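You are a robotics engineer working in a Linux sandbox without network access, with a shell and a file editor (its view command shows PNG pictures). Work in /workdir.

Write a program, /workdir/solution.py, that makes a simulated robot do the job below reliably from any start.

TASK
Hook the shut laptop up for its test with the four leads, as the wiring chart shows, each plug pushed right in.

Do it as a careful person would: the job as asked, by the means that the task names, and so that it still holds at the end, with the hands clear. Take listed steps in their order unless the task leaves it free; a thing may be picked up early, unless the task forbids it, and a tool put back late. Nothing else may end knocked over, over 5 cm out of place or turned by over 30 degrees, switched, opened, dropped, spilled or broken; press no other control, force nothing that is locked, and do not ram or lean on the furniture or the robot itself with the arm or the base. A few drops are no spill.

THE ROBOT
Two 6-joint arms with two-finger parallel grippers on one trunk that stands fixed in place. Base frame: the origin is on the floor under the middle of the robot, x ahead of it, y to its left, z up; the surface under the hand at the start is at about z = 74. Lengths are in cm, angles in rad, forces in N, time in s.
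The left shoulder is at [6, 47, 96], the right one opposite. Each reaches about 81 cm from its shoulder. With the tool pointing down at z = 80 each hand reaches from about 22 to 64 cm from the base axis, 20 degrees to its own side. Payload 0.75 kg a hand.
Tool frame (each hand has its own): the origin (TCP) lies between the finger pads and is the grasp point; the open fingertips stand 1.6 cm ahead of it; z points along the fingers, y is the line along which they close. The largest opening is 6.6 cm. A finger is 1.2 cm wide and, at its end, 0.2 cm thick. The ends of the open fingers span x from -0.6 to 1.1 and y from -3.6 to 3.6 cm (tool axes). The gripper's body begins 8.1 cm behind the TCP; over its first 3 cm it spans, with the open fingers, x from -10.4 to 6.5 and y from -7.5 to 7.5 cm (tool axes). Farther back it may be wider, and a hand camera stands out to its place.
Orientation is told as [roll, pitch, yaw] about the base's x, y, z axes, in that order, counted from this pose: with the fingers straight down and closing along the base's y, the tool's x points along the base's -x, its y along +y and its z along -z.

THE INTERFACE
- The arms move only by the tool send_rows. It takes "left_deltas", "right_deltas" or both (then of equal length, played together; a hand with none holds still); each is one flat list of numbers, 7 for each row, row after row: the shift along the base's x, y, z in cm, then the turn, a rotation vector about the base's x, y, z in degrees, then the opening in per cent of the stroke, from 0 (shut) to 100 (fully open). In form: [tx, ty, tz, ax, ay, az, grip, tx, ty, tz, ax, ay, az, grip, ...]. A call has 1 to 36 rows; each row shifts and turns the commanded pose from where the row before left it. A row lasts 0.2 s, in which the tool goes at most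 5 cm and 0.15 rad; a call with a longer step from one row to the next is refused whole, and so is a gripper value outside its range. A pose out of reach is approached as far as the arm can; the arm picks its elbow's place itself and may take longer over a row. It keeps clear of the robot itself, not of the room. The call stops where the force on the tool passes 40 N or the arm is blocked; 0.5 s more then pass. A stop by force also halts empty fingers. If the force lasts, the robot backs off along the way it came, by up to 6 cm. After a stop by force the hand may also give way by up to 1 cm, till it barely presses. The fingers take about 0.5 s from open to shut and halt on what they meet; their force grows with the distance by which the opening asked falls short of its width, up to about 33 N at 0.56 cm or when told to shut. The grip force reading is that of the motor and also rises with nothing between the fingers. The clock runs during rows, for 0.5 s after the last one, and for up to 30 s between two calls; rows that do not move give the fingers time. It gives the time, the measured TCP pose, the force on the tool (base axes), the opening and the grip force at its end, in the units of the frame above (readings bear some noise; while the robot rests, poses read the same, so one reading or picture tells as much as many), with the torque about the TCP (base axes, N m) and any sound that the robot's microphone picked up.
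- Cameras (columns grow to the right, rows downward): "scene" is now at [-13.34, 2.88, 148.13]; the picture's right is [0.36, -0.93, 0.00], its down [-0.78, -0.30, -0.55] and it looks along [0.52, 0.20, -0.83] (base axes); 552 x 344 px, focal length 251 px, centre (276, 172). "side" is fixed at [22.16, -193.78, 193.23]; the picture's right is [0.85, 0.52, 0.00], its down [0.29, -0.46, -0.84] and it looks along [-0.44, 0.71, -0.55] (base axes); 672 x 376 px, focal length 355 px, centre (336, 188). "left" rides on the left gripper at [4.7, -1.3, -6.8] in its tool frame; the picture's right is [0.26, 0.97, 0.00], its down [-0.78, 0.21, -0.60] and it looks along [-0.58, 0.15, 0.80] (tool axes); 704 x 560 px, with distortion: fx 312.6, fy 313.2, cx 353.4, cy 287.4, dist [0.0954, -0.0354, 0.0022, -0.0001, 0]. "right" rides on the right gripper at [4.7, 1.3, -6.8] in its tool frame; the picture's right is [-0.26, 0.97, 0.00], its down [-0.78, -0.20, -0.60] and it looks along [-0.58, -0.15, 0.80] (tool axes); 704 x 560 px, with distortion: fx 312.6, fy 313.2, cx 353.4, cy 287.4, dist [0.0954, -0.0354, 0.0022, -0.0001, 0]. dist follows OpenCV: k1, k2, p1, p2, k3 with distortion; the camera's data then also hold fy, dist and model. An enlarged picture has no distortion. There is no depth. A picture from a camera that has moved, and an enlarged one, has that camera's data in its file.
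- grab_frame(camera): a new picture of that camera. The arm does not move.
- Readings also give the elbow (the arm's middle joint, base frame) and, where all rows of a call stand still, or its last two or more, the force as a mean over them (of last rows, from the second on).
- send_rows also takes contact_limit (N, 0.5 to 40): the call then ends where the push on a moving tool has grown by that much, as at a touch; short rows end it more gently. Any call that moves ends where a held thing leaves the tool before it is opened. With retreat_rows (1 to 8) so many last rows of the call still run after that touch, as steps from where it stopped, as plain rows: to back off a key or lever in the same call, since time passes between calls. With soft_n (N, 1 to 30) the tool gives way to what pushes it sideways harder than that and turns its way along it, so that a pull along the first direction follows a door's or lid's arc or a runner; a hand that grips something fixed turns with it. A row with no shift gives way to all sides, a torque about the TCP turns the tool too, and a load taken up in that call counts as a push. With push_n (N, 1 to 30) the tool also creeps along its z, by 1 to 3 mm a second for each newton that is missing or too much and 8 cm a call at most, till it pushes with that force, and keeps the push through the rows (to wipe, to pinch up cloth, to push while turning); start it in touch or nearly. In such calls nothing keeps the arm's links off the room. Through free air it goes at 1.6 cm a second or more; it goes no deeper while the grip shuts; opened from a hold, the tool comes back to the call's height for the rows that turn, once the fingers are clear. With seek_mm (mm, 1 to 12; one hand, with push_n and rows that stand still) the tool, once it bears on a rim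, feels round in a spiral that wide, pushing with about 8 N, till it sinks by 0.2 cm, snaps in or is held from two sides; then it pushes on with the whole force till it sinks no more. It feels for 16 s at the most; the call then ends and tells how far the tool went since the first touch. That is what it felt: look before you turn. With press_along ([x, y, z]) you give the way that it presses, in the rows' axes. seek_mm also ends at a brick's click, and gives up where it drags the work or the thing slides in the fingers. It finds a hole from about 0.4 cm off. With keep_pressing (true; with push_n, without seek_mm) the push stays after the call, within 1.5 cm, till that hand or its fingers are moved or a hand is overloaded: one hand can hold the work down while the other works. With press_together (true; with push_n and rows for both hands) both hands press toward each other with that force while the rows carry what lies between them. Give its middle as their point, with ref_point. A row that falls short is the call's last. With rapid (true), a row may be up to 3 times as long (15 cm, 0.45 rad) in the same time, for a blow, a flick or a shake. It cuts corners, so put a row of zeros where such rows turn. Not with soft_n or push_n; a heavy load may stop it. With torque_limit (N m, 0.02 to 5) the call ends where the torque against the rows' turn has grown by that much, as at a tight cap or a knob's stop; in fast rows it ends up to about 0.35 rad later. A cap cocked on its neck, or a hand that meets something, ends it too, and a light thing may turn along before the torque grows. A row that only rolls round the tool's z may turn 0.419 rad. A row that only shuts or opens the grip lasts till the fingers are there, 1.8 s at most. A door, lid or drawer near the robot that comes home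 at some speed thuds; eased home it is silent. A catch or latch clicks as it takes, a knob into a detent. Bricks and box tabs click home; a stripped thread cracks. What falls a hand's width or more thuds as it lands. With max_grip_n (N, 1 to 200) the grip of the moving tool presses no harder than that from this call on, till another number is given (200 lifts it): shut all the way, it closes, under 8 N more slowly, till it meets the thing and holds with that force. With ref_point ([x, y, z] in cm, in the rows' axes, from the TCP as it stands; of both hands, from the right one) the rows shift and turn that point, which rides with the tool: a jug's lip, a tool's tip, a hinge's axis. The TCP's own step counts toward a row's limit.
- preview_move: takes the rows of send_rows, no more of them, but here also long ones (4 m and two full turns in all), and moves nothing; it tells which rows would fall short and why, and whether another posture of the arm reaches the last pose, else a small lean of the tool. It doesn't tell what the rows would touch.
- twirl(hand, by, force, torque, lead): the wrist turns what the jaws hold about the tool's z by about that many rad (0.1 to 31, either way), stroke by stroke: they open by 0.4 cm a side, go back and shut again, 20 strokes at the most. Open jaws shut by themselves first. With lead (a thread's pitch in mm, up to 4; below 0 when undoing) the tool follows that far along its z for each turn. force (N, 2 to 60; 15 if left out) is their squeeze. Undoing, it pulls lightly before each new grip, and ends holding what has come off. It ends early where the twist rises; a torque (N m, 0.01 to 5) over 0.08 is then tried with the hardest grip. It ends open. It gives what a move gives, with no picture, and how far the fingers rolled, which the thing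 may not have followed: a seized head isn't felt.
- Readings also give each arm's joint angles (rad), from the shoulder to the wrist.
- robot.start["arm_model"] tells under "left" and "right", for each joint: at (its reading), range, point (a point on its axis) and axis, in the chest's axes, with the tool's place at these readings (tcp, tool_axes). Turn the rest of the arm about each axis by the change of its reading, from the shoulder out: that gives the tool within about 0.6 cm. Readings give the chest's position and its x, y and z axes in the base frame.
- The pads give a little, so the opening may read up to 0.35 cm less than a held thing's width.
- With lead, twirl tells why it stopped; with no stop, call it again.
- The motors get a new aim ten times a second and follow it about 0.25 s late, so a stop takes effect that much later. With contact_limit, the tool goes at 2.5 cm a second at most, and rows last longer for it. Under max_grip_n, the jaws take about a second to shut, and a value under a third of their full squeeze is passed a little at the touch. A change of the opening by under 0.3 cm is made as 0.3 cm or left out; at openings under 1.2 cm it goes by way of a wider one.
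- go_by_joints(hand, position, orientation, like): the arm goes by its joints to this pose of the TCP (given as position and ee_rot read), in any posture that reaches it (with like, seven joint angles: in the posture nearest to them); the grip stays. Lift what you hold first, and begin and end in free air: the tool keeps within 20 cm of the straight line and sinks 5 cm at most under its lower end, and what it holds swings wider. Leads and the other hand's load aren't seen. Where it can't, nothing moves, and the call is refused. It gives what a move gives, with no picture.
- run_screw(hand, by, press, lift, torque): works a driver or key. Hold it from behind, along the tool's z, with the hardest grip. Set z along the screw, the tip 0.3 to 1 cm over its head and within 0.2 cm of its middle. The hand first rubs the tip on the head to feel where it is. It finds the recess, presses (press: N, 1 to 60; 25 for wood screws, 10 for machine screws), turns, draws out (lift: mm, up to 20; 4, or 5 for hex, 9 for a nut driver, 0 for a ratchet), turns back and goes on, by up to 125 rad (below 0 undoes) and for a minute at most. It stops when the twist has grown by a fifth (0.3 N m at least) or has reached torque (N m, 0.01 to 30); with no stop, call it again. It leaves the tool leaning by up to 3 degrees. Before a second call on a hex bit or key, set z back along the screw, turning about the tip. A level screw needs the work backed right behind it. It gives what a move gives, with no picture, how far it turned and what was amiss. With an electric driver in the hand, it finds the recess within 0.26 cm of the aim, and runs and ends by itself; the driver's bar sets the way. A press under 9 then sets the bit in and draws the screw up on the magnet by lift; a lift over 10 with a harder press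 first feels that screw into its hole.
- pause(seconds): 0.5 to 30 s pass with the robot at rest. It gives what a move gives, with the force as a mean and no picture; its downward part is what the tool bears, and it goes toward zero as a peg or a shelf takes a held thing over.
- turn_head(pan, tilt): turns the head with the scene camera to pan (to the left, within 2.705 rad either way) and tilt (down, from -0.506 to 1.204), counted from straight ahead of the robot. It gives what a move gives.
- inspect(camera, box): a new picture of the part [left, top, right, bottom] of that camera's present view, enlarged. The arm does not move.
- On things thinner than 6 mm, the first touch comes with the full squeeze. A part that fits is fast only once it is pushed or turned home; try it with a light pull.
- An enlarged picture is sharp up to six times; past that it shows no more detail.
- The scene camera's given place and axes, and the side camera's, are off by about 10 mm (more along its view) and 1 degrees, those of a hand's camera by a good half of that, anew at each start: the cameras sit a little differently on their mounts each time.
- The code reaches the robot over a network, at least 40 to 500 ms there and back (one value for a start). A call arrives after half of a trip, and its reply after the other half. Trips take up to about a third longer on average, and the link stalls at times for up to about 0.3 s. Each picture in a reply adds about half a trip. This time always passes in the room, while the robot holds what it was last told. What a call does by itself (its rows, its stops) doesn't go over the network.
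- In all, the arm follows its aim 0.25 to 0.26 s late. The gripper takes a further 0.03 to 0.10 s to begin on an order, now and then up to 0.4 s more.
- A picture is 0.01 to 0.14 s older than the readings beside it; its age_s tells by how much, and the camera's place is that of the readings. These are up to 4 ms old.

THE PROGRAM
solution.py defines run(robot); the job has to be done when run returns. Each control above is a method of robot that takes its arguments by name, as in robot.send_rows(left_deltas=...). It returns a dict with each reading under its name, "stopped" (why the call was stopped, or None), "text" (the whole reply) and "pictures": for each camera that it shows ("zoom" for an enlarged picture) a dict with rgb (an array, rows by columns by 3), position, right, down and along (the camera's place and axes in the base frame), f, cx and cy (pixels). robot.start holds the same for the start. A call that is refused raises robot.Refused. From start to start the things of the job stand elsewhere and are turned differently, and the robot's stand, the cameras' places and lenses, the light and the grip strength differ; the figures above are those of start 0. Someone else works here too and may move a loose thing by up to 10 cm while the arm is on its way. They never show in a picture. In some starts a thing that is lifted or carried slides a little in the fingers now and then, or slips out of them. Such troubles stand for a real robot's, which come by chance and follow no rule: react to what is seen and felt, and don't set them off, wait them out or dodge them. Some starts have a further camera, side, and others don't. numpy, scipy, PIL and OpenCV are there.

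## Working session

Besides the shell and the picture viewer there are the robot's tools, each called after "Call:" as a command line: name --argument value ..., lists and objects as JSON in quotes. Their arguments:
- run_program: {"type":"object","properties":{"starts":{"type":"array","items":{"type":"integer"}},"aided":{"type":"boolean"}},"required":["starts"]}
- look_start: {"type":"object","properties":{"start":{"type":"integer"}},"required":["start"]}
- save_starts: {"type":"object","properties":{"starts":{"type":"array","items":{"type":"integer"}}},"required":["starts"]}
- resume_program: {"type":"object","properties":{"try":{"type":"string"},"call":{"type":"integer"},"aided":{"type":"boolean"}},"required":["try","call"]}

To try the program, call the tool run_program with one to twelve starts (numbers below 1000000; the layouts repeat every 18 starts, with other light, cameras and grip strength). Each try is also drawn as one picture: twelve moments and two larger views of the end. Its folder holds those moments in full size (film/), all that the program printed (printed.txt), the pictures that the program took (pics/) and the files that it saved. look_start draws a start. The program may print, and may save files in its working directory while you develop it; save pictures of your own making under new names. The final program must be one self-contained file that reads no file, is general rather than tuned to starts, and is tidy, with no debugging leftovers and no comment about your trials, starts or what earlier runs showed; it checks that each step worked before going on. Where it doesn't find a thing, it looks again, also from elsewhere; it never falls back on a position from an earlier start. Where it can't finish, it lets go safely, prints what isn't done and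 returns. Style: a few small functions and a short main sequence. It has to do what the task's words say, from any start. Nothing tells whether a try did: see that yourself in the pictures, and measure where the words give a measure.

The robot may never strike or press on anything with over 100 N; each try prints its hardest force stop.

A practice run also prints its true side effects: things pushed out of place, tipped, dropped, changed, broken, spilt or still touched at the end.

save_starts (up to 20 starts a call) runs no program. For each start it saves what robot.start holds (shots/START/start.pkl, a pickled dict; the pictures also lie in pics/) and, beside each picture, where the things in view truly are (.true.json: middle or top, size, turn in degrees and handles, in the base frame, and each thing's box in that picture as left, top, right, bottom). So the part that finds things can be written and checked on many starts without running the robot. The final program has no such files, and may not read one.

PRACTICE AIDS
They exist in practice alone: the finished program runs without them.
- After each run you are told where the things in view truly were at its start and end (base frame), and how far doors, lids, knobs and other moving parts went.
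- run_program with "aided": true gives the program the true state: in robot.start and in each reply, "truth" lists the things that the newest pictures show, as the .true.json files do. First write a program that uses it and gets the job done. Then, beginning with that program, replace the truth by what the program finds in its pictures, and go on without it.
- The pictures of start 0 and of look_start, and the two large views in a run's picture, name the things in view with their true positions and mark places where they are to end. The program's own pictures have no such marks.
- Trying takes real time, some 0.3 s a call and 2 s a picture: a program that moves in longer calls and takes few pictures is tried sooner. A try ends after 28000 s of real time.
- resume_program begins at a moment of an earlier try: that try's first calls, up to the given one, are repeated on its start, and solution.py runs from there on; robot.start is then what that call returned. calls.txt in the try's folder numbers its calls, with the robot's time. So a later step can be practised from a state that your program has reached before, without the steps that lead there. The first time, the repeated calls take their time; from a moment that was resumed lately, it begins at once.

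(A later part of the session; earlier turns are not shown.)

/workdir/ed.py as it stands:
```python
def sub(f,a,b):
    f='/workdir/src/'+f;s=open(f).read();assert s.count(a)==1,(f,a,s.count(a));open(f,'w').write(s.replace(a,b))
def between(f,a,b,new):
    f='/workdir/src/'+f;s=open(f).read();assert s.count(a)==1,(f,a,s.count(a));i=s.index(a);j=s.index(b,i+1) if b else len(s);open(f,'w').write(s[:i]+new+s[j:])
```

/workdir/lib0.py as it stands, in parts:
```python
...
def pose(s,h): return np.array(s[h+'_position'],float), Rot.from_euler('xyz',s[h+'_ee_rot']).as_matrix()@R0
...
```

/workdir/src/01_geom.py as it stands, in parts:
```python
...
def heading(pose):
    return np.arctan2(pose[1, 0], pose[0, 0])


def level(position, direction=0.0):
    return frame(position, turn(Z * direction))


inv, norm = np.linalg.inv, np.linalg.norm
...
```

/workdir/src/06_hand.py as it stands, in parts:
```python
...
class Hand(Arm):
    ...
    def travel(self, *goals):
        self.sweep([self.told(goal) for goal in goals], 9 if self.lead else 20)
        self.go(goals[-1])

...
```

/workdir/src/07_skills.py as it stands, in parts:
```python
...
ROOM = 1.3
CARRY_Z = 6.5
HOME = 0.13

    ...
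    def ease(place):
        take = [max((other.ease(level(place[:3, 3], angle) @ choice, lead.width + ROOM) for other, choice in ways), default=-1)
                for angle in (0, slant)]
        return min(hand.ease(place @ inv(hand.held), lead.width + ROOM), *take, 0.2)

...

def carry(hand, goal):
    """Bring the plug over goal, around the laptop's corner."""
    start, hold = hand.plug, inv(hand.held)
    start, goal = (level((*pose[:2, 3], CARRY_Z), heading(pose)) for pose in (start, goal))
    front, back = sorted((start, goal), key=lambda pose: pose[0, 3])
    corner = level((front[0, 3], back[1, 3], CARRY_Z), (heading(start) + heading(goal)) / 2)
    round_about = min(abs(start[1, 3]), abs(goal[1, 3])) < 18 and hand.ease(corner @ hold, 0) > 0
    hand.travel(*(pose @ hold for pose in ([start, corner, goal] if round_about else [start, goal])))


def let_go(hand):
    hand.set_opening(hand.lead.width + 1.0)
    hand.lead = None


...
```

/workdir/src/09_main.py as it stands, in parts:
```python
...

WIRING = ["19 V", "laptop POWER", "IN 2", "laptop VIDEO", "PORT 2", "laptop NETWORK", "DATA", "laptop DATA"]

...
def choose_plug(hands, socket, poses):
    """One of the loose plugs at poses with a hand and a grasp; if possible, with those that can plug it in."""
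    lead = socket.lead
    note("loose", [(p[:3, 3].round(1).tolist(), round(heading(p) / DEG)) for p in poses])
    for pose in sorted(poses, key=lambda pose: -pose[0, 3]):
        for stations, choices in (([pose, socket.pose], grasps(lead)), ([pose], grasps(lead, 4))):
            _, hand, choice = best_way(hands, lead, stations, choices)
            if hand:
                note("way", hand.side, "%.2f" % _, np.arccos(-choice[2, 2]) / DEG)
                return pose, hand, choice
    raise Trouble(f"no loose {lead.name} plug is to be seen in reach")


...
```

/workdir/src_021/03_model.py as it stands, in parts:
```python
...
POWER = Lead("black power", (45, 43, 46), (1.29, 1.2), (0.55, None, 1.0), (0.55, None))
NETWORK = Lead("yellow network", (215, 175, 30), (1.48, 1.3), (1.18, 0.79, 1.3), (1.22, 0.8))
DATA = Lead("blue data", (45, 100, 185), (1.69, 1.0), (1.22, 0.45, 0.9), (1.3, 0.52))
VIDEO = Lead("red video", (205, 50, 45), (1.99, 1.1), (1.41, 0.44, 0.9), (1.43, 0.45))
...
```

View /workdir/v/a.png

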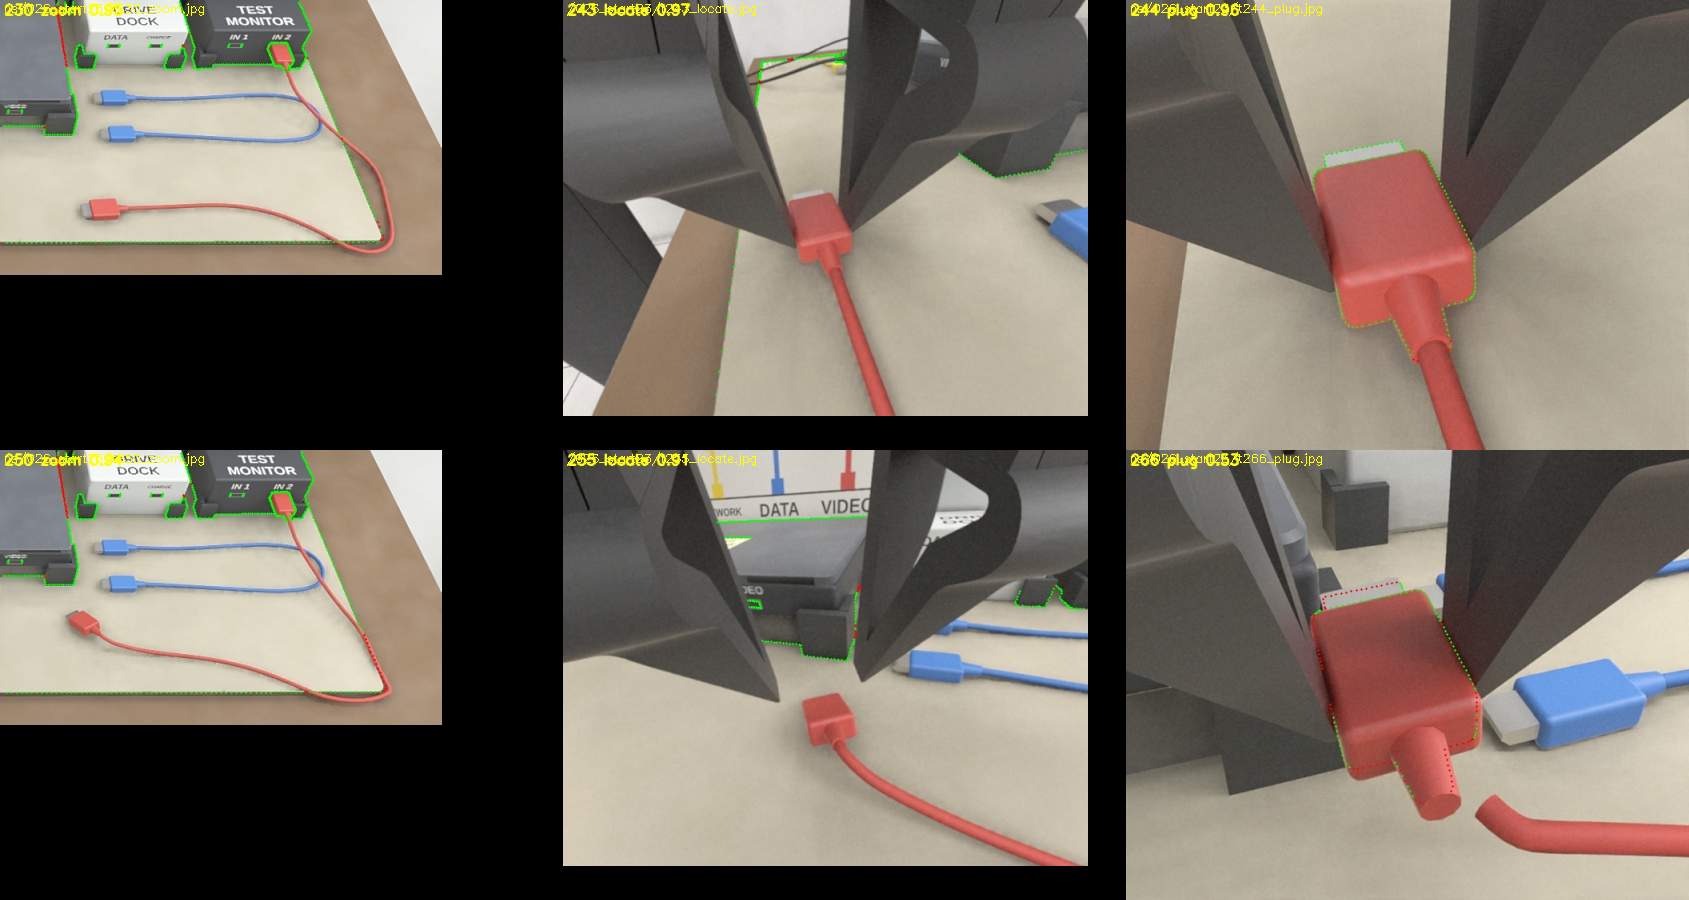

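```bash
cd /workdir && cat > e1.py <<'EOF'
from ed import *
between('07_skills.py','''def carry(hand, goal):''','''def let_go''','''def carry(hand, goal):
    """Bring the plug over goal; along the laptop, on a lane that keeps off the plugs in it."""
    ends, hold = (hand.plug, goal), inv(hand.held)
    start, goal = (level((*pose[:2, 3], CARRY_Z), heading(pose)) for pose in ends)
    lane = [level((min(pose[0, 3], LANE_X), pose[1, 3], CARRY_Z), heading(pose)) for pose in ends]
    if min(abs(pose[1, 3]) for pose in ends) > 16.5:
        lane = []
    lane = [pose for pose in lane if hand.ease(pose @ hold, 0) > 0]
    hand.travel(*(pose @ hold for pose in [start, *lane, goal]))


''')
sub('07_skills.py','CARRY_Z = 6.5\n','CARRY_Z, LANE_X = 6.5, -10.5\n')
sub('09_main.py','''WIRING = ["19 V", "laptop POWER", "IN 2", "laptop VIDEO", "PORT 2", "laptop NETWORK", "DATA", "laptop DATA"]''','''# The sockets that the chart joins, in pairs. The front leads come first, so that no cable gets to lie on
# their plugs, and with their laptop ends, so that no loop is pulled tight around the board's corner.
WIRING = ["laptop POWER", "19 V", "laptop VIDEO", "IN 2", "PORT 2", "laptop NETWORK", "DATA", "laptop DATA"]''')
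sub('09_main.py','key=lambda pose: -pose[0, 3]):','key=lambda pose: -pose[0, 3] * socket.pose[0, 3]):')
EOF
python3 e1.py; python3 build.py exp/hooks.py
```

```text
(no output)
```

Call:
run_program --starts '[41,44,57,72]' --aided true

```text
start 41: the program ran to its end; ended at 586 s after 538 calls; force stops 0; side effects: none; picture: runs/027_start41/film.png
truly, at the start (base frame, cm): black power lead middle [34.0, 26.4, 75.1]; black power plug middle [36.6, 11.6, 75.4], turned -180.0 degrees; black power plug middle [31.6, 11.6, 75.4], turned -180.0 degrees; yellow network lead middle [43.4, 28.1, 75.1]; yellow network plug middle [46.0, 15.0, 75.4], turned -180.0 degrees; yellow network plug middle [40.9, 15.0, 75.4], turned -180.0 degrees; blue data lead middle [43.8, -37.6, 75.0]; blue data plug middle [46.2, -24.7, 75.3], turned 0.0 degrees; blue data plug middle [41.2, -24.7, 75.3], turned 0.0 degrees; red video lead middle [34.4, -36.0, 75.0]; red video plug middle [36.8, -21.2, 75.3], turned 0.0 degrees; red video plug middle [31.8, -21.3, 75.3], turned 0.0 degrees; shut laptop middle [51.4, -4.7, 78.7], turned -90.0 degrees; beige work board middle [45.4, -4.7, 76.0], turned -90.0 degrees; network switch middle [56.0, 17.9, 77.7], turned -90.0 degrees; drive dock middle [56.3, -27.3, 80.7], turned -90.0 degrees
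truly, at the end (base frame, cm): black power lead middle [32.5, 18.6, 75.9]; black power plug middle [40.5, 3.4, 78.1], turned -91.0 degrees; yellow network lead middle [33.9, 10.7, 76.2]; yellow network plug middle [50.0, 17.9, 78.3], turned -89.0 degrees; yellow network plug middle [40.8, -2.0, 78.1], turned -91.0 degrees; blue data lead middle [34.0, -19.5, 76.3]; blue data plug middle [50.1, -24.9, 78.3], turned -90.0 degrees; blue data plug middle [40.6, -7.4, 78.1], turned -90.0 degrees; red video lead middle [33.5, -30.0, 76.0]; red video plug middle [50.2, -43.5, 78.3], turned -90.0 degrees; red video plug middle [40.7, -12.9, 78.1], turned -89.0 degrees
All eight plugs are home.

start 44: the program ran to its end; ended at 850 s after 651 calls; force stops 0; side effects: none; picture: runs/027_start44/film.png
truly, at the start (base frame, cm): black power lead middle [42.9, 20.0, 75.1]; black power plug middle [45.6, 5.3, 75.4], turned -179.0 degrees; black power plug middle [40.6, 5.2, 75.4], turned -179.0 degrees; yellow network lead middle [52.3, 21.8, 75.1]; yellow network plug middle [54.9, 8.7, 75.4], turned -179.0 degrees; yellow network plug middle [49.9, 8.7, 75.4], turned -179.0 degrees; blue data lead middle [53.1, -43.9, 75.0]; blue data plug middle [55.5, -31.0, 75.3], turned 1.0 degrees; blue data plug middle [50.5, -31.0, 75.3], turned 1.0 degrees; red video lead middle [43.7, -42.3, 75.0]; red video plug middle [46.0, -27.6, 75.3], turned 1.0 degrees; red video plug middle [41.0, -27.6, 75.3], turned 1.0 degrees; shut laptop middle [60.5, -10.9, 78.7], turned -89.0 degrees; beige work board middle [54.5, -11.0, 76.0], turned -89.0 degrees; drive dock middle [65.6, -33.5, 80.7], turned -89.0 degrees; test monitor middle [65.8, -47.4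, 82.1], turned -89.0 degrees
truly, at the end (base frame, cm): black power lead middle [41.5, 12.2, 75.9]; black power plug middle [49.7, -3.0, 78.1], turned -90.0 degrees; yellow network lead middle [43.0, 4.4, 76.2]; yellow network plug middle [59.0, 11.6, 78.3], turned -88.0 degrees; yellow network plug middle [50.0, -8.4, 78.1], turned -90.0 degrees; blue data lead middle [43.3, -25.9, 76.3]; blue data plug middle [59.4, -31.1, 78.3], turned -89.0 degrees; blue data plug middle [49.8, -13.8, 78.1], turned -89.0 degrees; red video lead middle [42.9, -36.4, 76.0]; red video plug middle [59.6, -49.8, 78.3], turned -90.0 degrees; red video plug middle [49.9, -19.2, 78.1], turned -89.0 degrees
All eight plugs are home.

start 57: the program ran to its end; ended at 678 s after 588 calls; force stops 0; side effects: none; picture: runs/027_start57/film.png
truly, at the start (base frame, cm): black power lead middle [38.6, 44.0, 75.1]; black power plug middle [41.0, 29.3, 75.4], turned 180.0 degrees; black power plug middle [36.0, 29.3, 75.4], turned 180.0 degrees; yellow network lead middle [48.0, 45.7, 75.1]; yellow network plug middle [50.4, 32.5, 75.4], turned 180.0 degrees; yellow network plug middle [45.4, 32.6, 75.4], turned 180.0 degrees; blue data lead middle [47.5, -20.1, 75.0]; blue data plug middle [50.1, -7.2, 75.3], turned 0.0 degrees; blue data plug middle [45.1, -7.1, 75.3], turned 0.0 degrees; red video lead middle [38.1, -18.3, 75.0]; red video plug middle [40.7, -3.6, 75.3], turned 0.0 degrees; red video plug middle [35.7, -3.6, 75.3], turned 0.0 degrees; drive dock middle [60.2, -9.9, 80.7], turned -90.0 degrees; shut laptop middle [55.5, 12.7, 78.7], turned -90.0 degrees; beige work board middle [49.5, 12.8, 76.0], turned -90.0 degrees; test monitor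 middle [60.1, -23.8, 82.1], turned -90.0 degrees
truly, at the end (base frame, cm): black power lead middle [36.9, 36.2, 75.9]; black power plug middle [54.2, 46.8, 78.6], turned -89.0 degrees; black power plug middle [44.8, 21.0, 78.1], turned -91.0 degrees; yellow network lead middle [38.3, 28.4, 76.3]; yellow network plug middle [54.4, 35.3, 78.3], turned -89.0 degrees; yellow network plug middle [44.9, 15.6, 78.1], turned -91.0 degrees; blue data lead middle [37.9, -1.8, 76.4]; blue data plug middle [53.8, -7.5, 78.3], turned -91.0 degrees; blue data plug middle [44.7, 10.1, 78.2], turned -90.0 degrees; red video lead middle [37.3, -12.4, 76.0]; red video plug middle [53.7, -26.1, 78.3], turned -92.0 degrees; red video plug middle [44.7, 4.7, 78.1], turned -89.0 degrees
All eight plugs are home.

start 72: the program ran to its end; ended at 887 s after 593 calls; force stops 0; side effects: none; picture: runs/027_start72/film.png
truly, at the start (base frame, cm): black power lead middle [29.6, 41.2, 75.1]; black power plug middle [32.1, 26.4, 75.4], turned -180.0 degrees; black power plug middle [27.1, 26.4, 75.4], turned 180.0 degrees; yellow network lead middle [39.0, 42.9, 75.1]; yellow network plug middle [41.5, 29.8, 75.4], turned 180.0 degrees; yellow network plug middle [36.5, 29.8, 75.4], turned -180.0 degrees; blue data lead middle [39.0, -22.9, 75.0]; blue data plug middle [41.5, -10.0, 75.3], turned 0.0 degrees; blue data plug middle [36.5, -10.0, 75.3], turned 0.0 degrees; red video lead middle [29.6, -21.2, 75.0]; red video plug middle [32.1, -6.5, 75.3], turned 0.0 degrees; red video plug middle [27.1, -6.5, 75.3], turned 0.0 degrees; network switch middle [51.6, 32.6, 77.7], turned -90.0 degrees; shut laptop middle [46.8, 10.0, 78.7], turned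 -90.0 degrees; beige work board middle [40.8, 10.0, 76.0], turned -90.0 degrees; power unit middle [51.6, 46.5, 78.1], turned -90.0 degrees
truly, at the end (base frame, cm): black power lead middle [28.2, 33.3, 76.0]; black power plug middle [36.2, 18.1, 78.1], turned -91.0 degrees; yellow network lead middle [29.7, 25.6, 76.3]; yellow network plug middle [36.4, 12.7, 78.1], turned -91.0 degrees; blue data lead middle [29.6, -4.8, 76.4]; blue data plug middle [36.2, 7.3, 78.2], turned -89.0 degrees; red video lead middle [29.0, -15.3, 76.0]; red video plug middle [45.6, -28.8, 78.3], turned -91.0 degrees; red video plug middle [36.2, 1.9, 78.1], turned -89.0 degrees; power unit middle [51.9, 46.6, 78.1], turned -90.0 degrees
All eight plugs are home.
```

```bash
cd /workdir; python3 summ.py runs/027_start{41,44,57,72} | cut -c1-260; ls runs/027_start41/t*_board.jpg | tr '\n' ' '
```

```text
##### runs/027_start41 board [47.77 -3.85 75.04] 0.02760109
[9] laptop POWER: L 0.25/18 L3 0:.83 2~:.74 8:.51 14:.31 20:-.03* => -0.04
[57] 19 V: L 0.25/18 L3 0:.92 4:.72 8:.50 14:.35 20:-.05* => -0.04
[101] laptop VIDEO: R 0.25/18 L3 0:.83 4:.76 8:.59(6,7) 8:.54(5,9) 14:.52(6,10) 20:.40(8,9) 25:-.10(9,5)* => -0.06
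[149] IN 2: R 0.25/18 L3 0:.78 4:.63 8:.57 14:.42 20:.04* => -0.05
[191] PORT 2: L 0.25/18 L3 0:1.10 8:.69 14:.33 20:.01* =>  0.07
[231] laptop NETWORK: L 0.18/24 L4 0:1.08 8:.63 14:.25 20:-.04* =>  0.02
[271] DATA: R 0.25/18 L4 0:.81(-12,4) 2~:.71(8,5) 2~:.71(8,6) 2~:.67 2~:.63 8:.47 14:.35 20:-.09* => -0.05
[325] laptop DATA: R 0.25/18 L3 0:.86(-18,0) 2~:.75 8:.50 14:.10 20:-.08 25:-.08 29:-.08 => -0.02 <lPOWER 0.99 0.15> {[388] !! All eight plugs are home.}
##### runs/027_start44 board [ 57.91 -10.92  75.38] 0.01639
[9] laptop POWER: L 0.25/18 {[76] relay [-12.    6.    0.6] -44.856205962523156}
[76] laptop POWER: R 0.09/18 {[137] pm 0.45} L6 0:.88 4:.78 8:.63 14:.49 20:.37 25:.32 29:-.06 => -0.06
[170] 19 V: L 0.25/18 L3 0:.83(15,9) 2~:.77 8:.53 14:.42 20:.34 25:-.09* => -0.08
[261] laptop VIDEO: R 0.25/18 {[287] pm 0.35} L4 0:.85(-14,0) 2~:.75 8:.53 14:.17 20:-.04 25:-.05 29:-.06 => -0.04
[314] IN 2: R 0.25/18 L3 0:.79 2~:.69 8:.48 14:.36 20:-.05* => -0.02
[354] PORT 2: L 0.13/24 L3 0:1.13 8:.60 14:.14* 20:.03 =>  0.03
[398] laptop NETWORK: L 0.25/18 {[416] relay [-12.     6.     0.65] -42.54319492013077}
[416] laptop NETWORK: R 0.08/12 {[431] pm 0.59} {[438] pm 0.30} L3 0:1.06(10,12) 2~:.96 8:.54(9,1) 14:.13 20:-.08* => -0.05
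[461] DATA: R 0.25/18 {[485] pm 0.56} L3 0:.81(-10,5) 2~:.73 8:.56 14:.32 20:-.09* => -0.09
[506] laptop DATA: R 0.25/18 {[530] pm 0.55} L5 0:.78 4:.62 8:.58 14:.40 20:-.01* => -0.02 <lPOWER 0.97 0.14> <19 V 0.69 0.02> {[572] !! All eight plugs are home.}
##### runs/027_start57 board [50.34 12.35 76.3 ] -0.0099300
[9] laptop POWER: L 0.25/18 L3 0:.83(-14,-6) 2~:.70 8:.45 14:.28 20:-.10* => -0.10
[76] 19 V: L 0.25/18 L3 0:.81 8:.41 14:-.01* => -0.02
[132] laptop VIDEO: R 0.04/30 L4 0:.84(18,12) 2~:.74 8:.62 14:.44 20:-.01* =>  0.03
[176] IN 2: R 0.25/18 L3 0:1.02(14,30) 2~:.88 6:.69 8:.60 14:.43 20:-.02* => -0.03
[218] PORT 2: L 0.25/18 L4 0:1.22(1,16) 2~:1.10 8:.65 14:.29 20:.01* =>  0.04
[268] laptop NETWORK: L 0.25/18 L3 0:1.20(-13,6) 2~:1.06 8:.57 14:.19 20:-.06* =>  0.02
[310] DATA: R 0.18/24 L4 0:.89(16,22) 2~:.81 6:.70 8:.61 14:.45 20:.06* => -0.02
[358] laptop DATA: R 0.25/18 {[376] relay [-12.   -6.    0.5] 36.57670385156981}
[376] laptop DATA: L 0.25/18 L4 0:.80 4:.53 8:.35 14:.26 20:-.20* => -0.06 <lPOWER 0.98 0.20> {[436] !! All eight plugs are home.}
##### runs/027_start72 board [42.63  9.88 74.75] -0.0018342
[9] laptop POWER: L 0.25/18 L4 0:.79 8:.49 14:.33 20:-.12* => -0.07
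[57] 19 V: L 0.22/18 L3 0:.79 8:.40 14:-.10* => -0.10
[97] laptop VIDEO: R 0.25/18 L4 0:.86 4:.75 8:.62 8:.62 14:.57 20:.37 25:.35 29:.34 32:.33 36:-.06* => -0.04
[153] IN 2: R 0.25/18 L3 0:.84 4:.82 8:.78 12:.78 12:.78 12:.60 8:.60 14:.51 20:-.01 25:-.03 29:-.03 => -0.02
[209] PORT 2: L 0.25/18 L3 0:1.13(-6,-7) 2~:1.06 8:.67 14:.33 20:-.05* =>  0.04
[255] laptop NETWORK: L 0.25/18 L3 0:1.06 8:.63 14:.15 20:-.04 25:-.05 29:-.05 => -0.00
[299] DATA: R 0.25/18 L4 0:.79 4:.70(-9,6) 2~:.66 2~:.65 8:.53 14:.39 20:-.11* => -0.07
[349] laptop DATA: R 0.04/30 L5 0:.83 4:.68 8:.57 14:.45 20:-.02* =>  0.01 {[410] !! All eight plugs are home.}
runs/027_start41/t001_board.jpg runs/027_start41/t010_board.jpg runs/027_start41/t058_board.jpg runs/027_start41/t102_board.jpg runs/027_start41/t150_board.jpg runs/027_start41/t192_board.jpg runs/027_start41/t232_board.jpg runs/027_start41/t272_board.jpg runs/027_start41/t326_board.jpg runs/027_start41/t372_board.jpg 
```

```bash
cd /workdir && sed -n '/== laptop VIDEO/,/== PORT 2/p' runs/027_start72/log.txt | grep "push\|way\|held" | cut -c1-140; python3 - <<'EOF'
import cv2,numpy as np
ims=[cv2.resize(cv2.imread('runs/027_start41/t%03d_board.jpg'%k)[85:225,110:470],None,fx=2,fy=2,interpolation=cv2.INTER_CUBIC) for k in (58,150,192,372)]
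cv2.imwrite('v/a.png',np.vstack([np.hstack(ims[:2]),np.hstack(ims[2:])]))
EOF
```

```text
[107] way right 0.25 17.999999999999986
[119] held 1.89 [-0.04 -0.01  0.01|-0.2 -0.6 -0.1]
[131] push [0. 0. 0.] 0.86 [-0.04 -0.00  0.02| 0.0 -0.2  0.1] [-3.84, -5.6, 2.05] {}
[133] push [4. 0. 0.] 0.75 [-0.15 -0.03  0.04| 0.2 -0.3  0.1] [-6.11, -3.59, -1.25] {}
[135] push [8. 0. 0.] 0.62 [-0.28 -0.02  0.05| 0.2  0.1  0.0] [-7.54, 2.21, 3.46] {}
[137] push [ 8.  0. -1.] 0.62 [-0.28 -0.02  0.04| 0.3 -0.1  0.1] [-11.12, -5.61, 1.95] {}
[139] push [14.  0. -1.] 0.57 [-0.33 -0.01  0.04| 0.2  0.0 -0.2] [-10.88, 5.02, 0.56] {}
[141] push [20.  0. -1.] 0.37 [-0.53  0.03  0.04| 0.1  0.1 -0.4] [-19.14, -2.24, -4.15] {}
[143] push [25.  0. -1.] 0.35 [-0.55  0.02  0.04| 0.4 -0.0 -0.1] [-26.26, -12.06, 0.91] {}
[145] push [29.  0. -1.] 0.34 [-0.56 -0.05  0.01| 0.3 -0.1 -0.1] [-28.43, -15.34, -5.92] {}
[147] push [32.  0. -1.] 0.33 [-0.57 -0.05  0.01| 0.3 -0.1 -0.1] [-29.09, -15.69, -4.94] {}
[149] push [36.  0. -1.] -0.06 [-0.96 -0.07 -0.01| 0.1 -0.1  0.0] [-30.53, -19.63, -5.88] {'heard': 'snap'}
[161] way right 0.25 17.999999999999986
[175] held 1.89 [ 0.00 -0.01  0.07| 0.2 -0.3 -0.0]
[185] push [0. 0. 0.] 0.84 [-0.06 -0.06  0.00| 0.1 -0.3  0.2] [-5.31, -1.41, 2.76] {}
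[187] push [4. 0. 0.] 0.82 [-0.08 -0.04  0.02| 0.1 -0.5 -0.2] [-10.87, -2.46, 5.04] {}
[189] push [8. 0. 0.] 0.78 [-0.12 -0.04  0.02| 0.1 -0.2 -0.3] [-15.45, -2.24, 5.25] {}
[191] push [12.  0.  0.] 0.78 [-0.12 -0.04  0.03| 0.1 -0.2 -0.4] [-21.79, -3.91, 6.5] {}
[193] push [12.  0.  0.] 0.78 [-0.12 -0.04  0.03| 0.1 -0.0 -0.4] [-21.59, -3.66, 5.71] {}
[195] push [12.  0.  0.] 0.60 [-0.30  0.01  0.02| 0.2 -0.0 -0.4] [-19.16, -2.53, 4.03] {}
[197] push [ 8.  0. -1.] 0.60 [-0.30  0.02  0.03| 0.0 -0.0 -0.1] [-15.56, -3.04, 6.42] {}
[199] push [14.  0. -1.] 0.51 [-0.39  0.02  0.03| 0.0 -0.2 -0.1] [-19.08, -2.96, 4.06] {}
[201] push [20.  0. -1.] -0.01 [-0.91  0.02 -0.00|-0.0  0.3 -0.5] [-21.5, -1.73, 0.22] {}
[203] push [25.  0. -1.] -0.03 [-0.93  0.02  0.00| 0.1 -0.1 -0.2] [-30.86, -3.91, 3.89] {}
[205] push [29.  0. -1.] -0.03 [-0.93  0.01 -0.00| 0.1 -0.2 -0.2] [-28.02, -2.14, -1.64] {}
```

View /workdir/v/a.png

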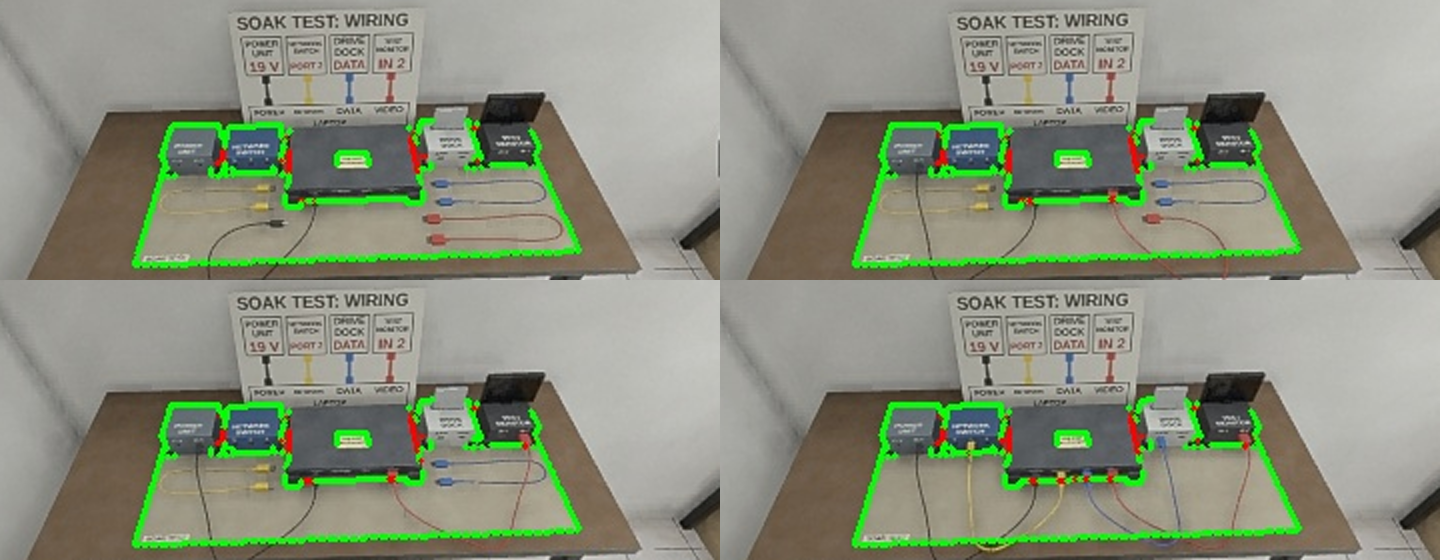

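```bash
cd /workdir; ls; wc -l src/*.py; cat build.py; cat src/01_geom.py src/02_fit.py
```

```text
build.py
dev.py
devlib.py
e1.py
ed.py
exp
fingfit.py
fingfit2.py
fitset.py
kin.py
lib0.py
modeldev.py
mont.py
o1.txt
o2.txt
parfit.py
pics
replay.py
runs
shots
solution.py
src
src_021
start0
summ.py
t1.py
t10.py
t11.py
t12.py
t13.py
t14.py
t15.py
t16.py
t17.py
t18.py
t19.py
t2.py
t20.py
t21.py
t22.py
t23.py
t24.py
t25.py
t26.py
t3.py
t4.py
t5.py
t6.py
t7.py
t8.py
t9.py
v
  143 src/01_geom.py
  160 src/02_fit.py
   97 src/03_model.py
  157 src/04_find.py
  153 src/05_arm.py
  193 src/06_hand.py
  205 src/07_skills.py
  119 src/09_main.py
 1227 total
import glob,sys
s=''.join(open(f).read() for f in sorted(glob.glob('/workdir/src/*.py')))
for f in sys.argv[1:]: s+='\n\n'+open(f).read()
open('/workdir/solution.py','w').write(s)
import itertools
from collections import namedtuple

import cv2
import numpy as np
from scipy.spatial import ConvexHull
from scipy.spatial.transform import Rotation

X, Y, Z = np.eye(3)
DEG = np.pi / 180


class Trouble(Exception):
    """A step did not work out."""


def attempt(step, *arguments):
    """Run a step; if it does not work out, tell why and return None."""
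    try:
        return step(*arguments)
    except Trouble as trouble:
        print(trouble)


# ---------------------------------------------------------------- poses (4 x 4, cm)

def frame(position=(0, 0, 0), rotation=np.eye(3)):
    pose = np.eye(4)
    pose[:3, :3], pose[:3, 3] = rotation, position
    return pose


def turn(vector):
    return Rotation.from_rotvec(vector).as_matrix()


def apply(pose, points):
    return np.asarray(points) @ pose[:3, :3].T + pose[:3, 3]


def gap(goal, pose):
    """Shift and rotation vector that lead from pose to goal."""
    spin = Rotation.from_matrix(goal[:3, :3] @ pose[:3, :3].T).as_rotvec()
    return np.r_[goal[:3, 3] - pose[:3, 3], spin]


def moved(pose, step):
    return frame(pose[:3, 3] + step[:3], turn(step[3:]) @ pose[:3, :3])


def median_pose(poses):
    return moved(poses[0], np.median([gap(pose, poses[0]) for pose in poses], axis=0))


def raised(pose, height):
    return frame(Z * height) @ pose


def heading(pose):
    return np.arctan2(pose[1, 0], pose[0, 0])


def level(position, direction=0.0):
    return frame(position, turn(Z * direction))


inv, norm = np.linalg.inv, np.linalg.norm


def unit(vectors):
    return vectors / np.maximum(norm(vectors, axis=-1, keepdims=True), 1e-9)


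# ---------------------------------------------------------------- convex solids and their outlines

METAL = (np.nan,) * 3


def tone(rgb):
    return np.log(np.asarray(rgb, np.float32) + 20)


class Solid:
    """A convex body of one colour (METAL: of any), with sample points along its edges."""

    def __init__(self, corners, colour, weight=1.0, spacing=0.25):
        hull = ConvexHull(corners)
        self.colour, self.weight = tone(colour), weight
        self.corners, self.middle = hull.points, hull.points.mean(0)
        self.planes = np.unique(hull.equations.round(6), axis=0)
        rows = []
        for face, side in itertools.product(range(len(hull.simplices)), range(3)):
            other = hull.neighbors[face, side]
            left, right = hull.equations[[face, other], :3]
            if other < face or left @ right > 0.99999:
                continue
            a, b = hull.points[np.delete(hull.simplices[face], side)]
            count = int(norm(b - a) / spacing) + 1
            for share in (np.arange(count) + 0.5) / count:
                rows.append(np.r_[a + share * (b - a), unit(b - a), left, right, norm(b - a) / count])
        self.samples = np.array(rows)

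    def outline(self, eye):
        """Points, outward directions and lengths of the outline as seen from eye,
        and the angle under which the solid is seen across it."""
        point, along, left, right, length = np.split(self.samples, [3, 6, 9, 12], axis=1)
        ray = point - eye
        rim = (ray * left).sum(1) * (ray * right).sum(1) < 0
        out = unit(np.cross(along[rim], ray[rim]))
        out *= np.sign((out * (point[rim] - self.middle)).sum(1))[:, None]
        across = (out * point[rim]).sum(1) - (out @ self.corners.T).min(1)
        return point[rim], out, length[rim, 0], across / norm(ray[rim], axis=1)

    def heights(self, points):
        """How far each point lies outside each face."""
        return points @ self.planes[:, :3].T + self.planes[:, 3]

    def reach(self, eye, rays):
        """How far each ray runs till it meets the solid; inf where it misses."""
        slope = rays @ self.planes[:, :3].T + 1e-12
        way = -self.heights(eye) / slope
        enter = np.where(slope < 0, way, 0).max(1)
        leave = np.where(slope > 0, way, np.inf).min(1)
        return np.where(enter < leave, np.maximum(enter, 0), np.inf)


def box(xs, ys, zs, radius=0.0):
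    """Corner points of a box, its edges rounded by radius."""
    low, high = np.sort([xs, ys, zs], axis=1).T
    signs = np.array(list(itertools.product((-1, 1), repeat=3)))
    core = (low + high) / 2 + signs * ((high - low) / 2 - radius)
    if not radius:
        return core
    fan = unit(np.array([v for v in itertools.product(range(3), repeat=3) if max(v) == 2], float))
    return (core[:, None] + signs[:, None] * fan * radius).reshape(-1, 3)


def section(x, width, height, y=0.0, z=0.0):
    """A rectangle across the x axis; a circle of that width where height is None."""
    if height is None:
        angles = np.arange(20) * np.pi / 10
        return np.array([(x, y + width / 2 * np.cos(a), z + width / 2 * np.sin(a)) for a in angles])
    return np.array([(x, y + a * width / 2, z + b * height / 2) for a in (-1, 1) for b in (-1, 1)])


# ---------------------------------------------------------------- fitting solids to a picture

Fit = namedtuple("Fit", "pose match doubt")


class View:
    """A picture without distortion. pose is the camera's pose as the robot tells it."""

    def __init__(self, picture):
        self.rgb, self.f = picture["rgb"], picture["f"]
        self.centre = np.array([picture["cx"], picture["cy"]]) - 0.5
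        if picture.get("dist") is not None:
            lens, plain = (np.array([[self.f, 0, self.centre[0]], [0, fy, self.centre[1]], [0, 0, 1]])
                           for fy in (picture["fy"], self.f))
            self.rgb = cv2.undistort(self.rgb, lens, np.array(picture["dist"]), None, plain)[20:-20, 24:-24]
            self.centre -= (24, 20)
        axes = np.array([picture["right"], picture["down"], picture["along"]]).T
        self.pose = frame(picture["position"], Rotation.from_matrix(axes).as_matrix())
        self.size = np.array(self.rgb.shape[1::-1])
        self.tones = cv2.GaussianBlur(tone(self.rgb), (0, 0), 0.8)

    def pixels(self, points):
        return self.centre + self.f * points[..., :2] / np.maximum(points[..., 2:], 0.3)

    def tones_at(self, pixels):
        return cv2.remap(self.tones, pixels.astype(np.float32), None, cv2.INTER_LINEAR, None, cv2.BORDER_REPLICATE)

    def shows(self, points, border=2):
        pixels = self.pixels(points)
        return (points[..., 2] > 0.5) & ((pixels > border) & (pixels < self.size - border)).all(-1)


def visible_edges(view, pose, solids, others=()):
    """The outline points of solids (at pose, in the camera's frame) that should stand out.

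    others are (pose, solids) pairs that hide them or lie behind them. Each row holds the point,
    its outward direction, the expected change of tone outward, a weight, and whether the
    change may as well go the other way."""
    eye = inv(pose)[:3, 3]
    rows = []
    for solid in solids:
        if solid.weight:
            point, out, length, across = solid.outline(eye)
            row = np.c_[point, out, np.tile(solid.colour, (len(point), 1)), length * solid.weight]
            rows.append(row[across * view.f > 4])
    rows = np.vstack(rows)
    rows = rows[view.shows(apply(pose, rows[:, :3]))]
    rays = apply(pose, rows[:, :3] + 0.02 * rows[:, 3:6])
    nearest, behind = np.full(len(rows), np.inf), np.full((len(rows), 3), np.nan)
    for place, group in [(pose, solids), *others]:
        local = unit(rays) @ place[:3, :3]
        for solid in group:
            way = solid.reach(inv(place)[:3, 3], local)
            behind[way < nearest] = solid.colour
            nearest = np.minimum(nearest, way)
    either = np.isnan(behind - rows[:, 6:9])[:, 0]
    rows[:, 6:9] = np.nan_to_num(behind - rows[:, 6:9], nan=1.0)
    return np.c_[rows, either][(nearest > norm(rays, axis=1) - 0.15) & (norm(rows[:, 6:9], axis=1) > 0.65)]


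def find_steps(view, pose, edges, span):
    """For each edge point: its normal in the picture, the offset to the best step in tone
    within span pixels, and how clear that step is (0 to 1)."""
    points = apply(pose, edges[:, :3])
    pixels = view.pixels(points)
    normal = unit(view.pixels(points + 0.01 * edges[:, 3:6] @ pose[:3, :3].T) - pixels)
    offsets = np.arange(-int(span) - 3, int(span) + 4)
    profile = 0
    for aside in (-1.5, 0, 1.5):
        grid = (pixels + aside * normal[:, ::-1] * (1, -1))[:, None] + offsets[:, None] * normal[:, None]
        profile = profile + (view.tones_at(grid) * unit(edges[:, None, 6:9])).sum(2) / 3
    rise = profile[:, 2:] - profile[:, :-2]
    rise = np.where(edges[:, 10:], abs(rise), rise)
    before, here, after = rise[:, :-2], rise[:, 1:-1], rise[:, 2:]
    clear = np.where((here >= before) & (here > after), np.tanh(np.clip(here - 0.04, 0, None) / 0.25), 0)
    where = offsets[2:-2] + 0.5 * (before - after) / np.minimum(before - 2 * here + after, -1e-6)
    best = np.arange(len(edges)), (clear * np.exp(-(offsets[2:-2] / span) ** 2)).argmax(1)
    return normal, np.clip(where[best], -span - 2, span + 2), clear[best]


def shifted(pose, step, pivot):
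    """pose after a small step of its own frame about pivot."""
    rotation = turn(step[3:])
    return pose @ frame(step[:3] + pivot - rotation @ pivot, rotation)


def edge_equations(view, pose, edges, span, pivot):
    """Rows and right side (cm) that tie a step about pivot to the edges found, with weights."""
    normal, offset, clear = find_steps(view, pose, edges, span)
    points = apply(pose, edges[:, :3])
    pull = np.c_[normal, -(normal * points[:, :2]).sum(1) / points[:, 2]] @ pose[:3, :3]
    scale = points[:, 2] / view.f
    rows = np.c_[pull, np.cross(edges[:, :3] - pivot, pull)]
    return rows, offset * scale, scale, clear * edges[:, 9] / (0.02 ** 2 + (0.7 * scale) ** 2)


def refine(view, guess, edges, doubt, pivot, spans, step):
    """The step from guess that lays edges on the picture, and its covariance. doubt is that of guess."""
    prior = inv(doubt)
    for span in spans:
        rows, want, scale, weight = edge_equations(view, shifted(guess, step, pivot), edges, span, pivot)
        change = np.zeros(6)
        for width in (1.0, 0.6, 0.4):
            miss = (want - rows @ change) / (scale * max(width * span, 1.0))
            trust = weight / (1 + miss ** 2) ** 2 / max(1, span / 3) ** 2
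            doubt = inv(rows.T * trust @ rows + prior)
            change = doubt @ (rows.T * trust @ want - prior @ step)
        step = step + change
    return step, doubt


def agreement(view, pose, edges):
    """The share of edges that the picture shows where pose puts them."""
    if len(edges) < 10:
        return 0.0
    _, offset, clear = find_steps(view, pose, edges, 3)
    weight = edges[:, 9] / apply(pose, edges[:, :3])[:, 2]
    return float(weight @ ((abs(offset) < 2) * np.minimum(1, 3 * clear)) / weight.sum())


def rough_steps(view, guess, edges, doubt, pivot, blur, count=6000, keep=6):
    """The most promising of many random steps, judged on a blurred picture."""
    random = np.random.default_rng(0)
    soft = cv2.GaussianBlur(view.tones, (0, 0), blur)
    slopes = np.stack(np.gradient(soft, axis=(1, 0)), -2) * blur
    weight = edges[:, 9] / apply(guess, edges[:, :3])[:, 2]
    edges = edges[random.choice(len(edges), 250, p=weight / weight.sum())]
    wanted = find_steps(view, guess, edges, 1)[0][:, :, None] * unit(edges[:, None, 6:9])
    steps = random.multivariate_normal(np.zeros(6), doubt, count)
    arms = edges[:, :3] - pivot
    points = apply(guess, pivot + steps[:, None, :3] + arms @ turn(steps[:, 3:]).transpose(0, 2, 1))
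    u, v = np.clip(view.pixels(points), 0, view.size - 1).astype(int).transpose(2, 0, 1)
    merit = np.tanh(np.einsum("nkij,kij->nk", slopes[v, u], wanted) / 0.25) * view.shows(points)
    return steps[np.argsort(-merit.sum(1))[:keep]]


def fit(view, guess, solids, doubt, pivot=np.zeros(3), others=(), search=0, span=1.0):
    """The pose of solids in the camera's frame, and how well the picture agrees with it.

    doubt is the covariance of guess. With search (a blur in pixels) the guess need only be rough."""
    edges = visible_edges(view, guess, solids, others)
    if len(edges) < 10:
        return Fit(guess, 0.0, doubt)
    starts = [np.zeros(6), *(rough_steps(view, guess, edges, doubt, pivot, search) if search else [])]
    spans = np.maximum(span * np.array([14, 10, 7, 5, 3]), 3)
    steps = [refine(view, guess, edges, doubt, pivot, spans[skip:], start)[0] for start in starts for skip in (0, 3)]
    step = max(steps, key=lambda step: agreement(view, shifted(guess, step, pivot), edges) - 0.002 * step @ inv(doubt) @ step)
    edges = visible_edges(view, shifted(guess, step, pivot), solids, others)
    if len(edges) < 10:
        return Fit(guess, 0.0, doubt)
    step, doubt = refine(view, guess, edges, doubt, pivot, (5, 3, 2, 2), step)
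    pose = shifted(guess, step, pivot)
    return Fit(pose, agreement(view, pose, edges), doubt)


def spread(*deviations):
    """A covariance from standard deviations."""
    return np.diag(np.hstack(deviations) ** 2.0)
```

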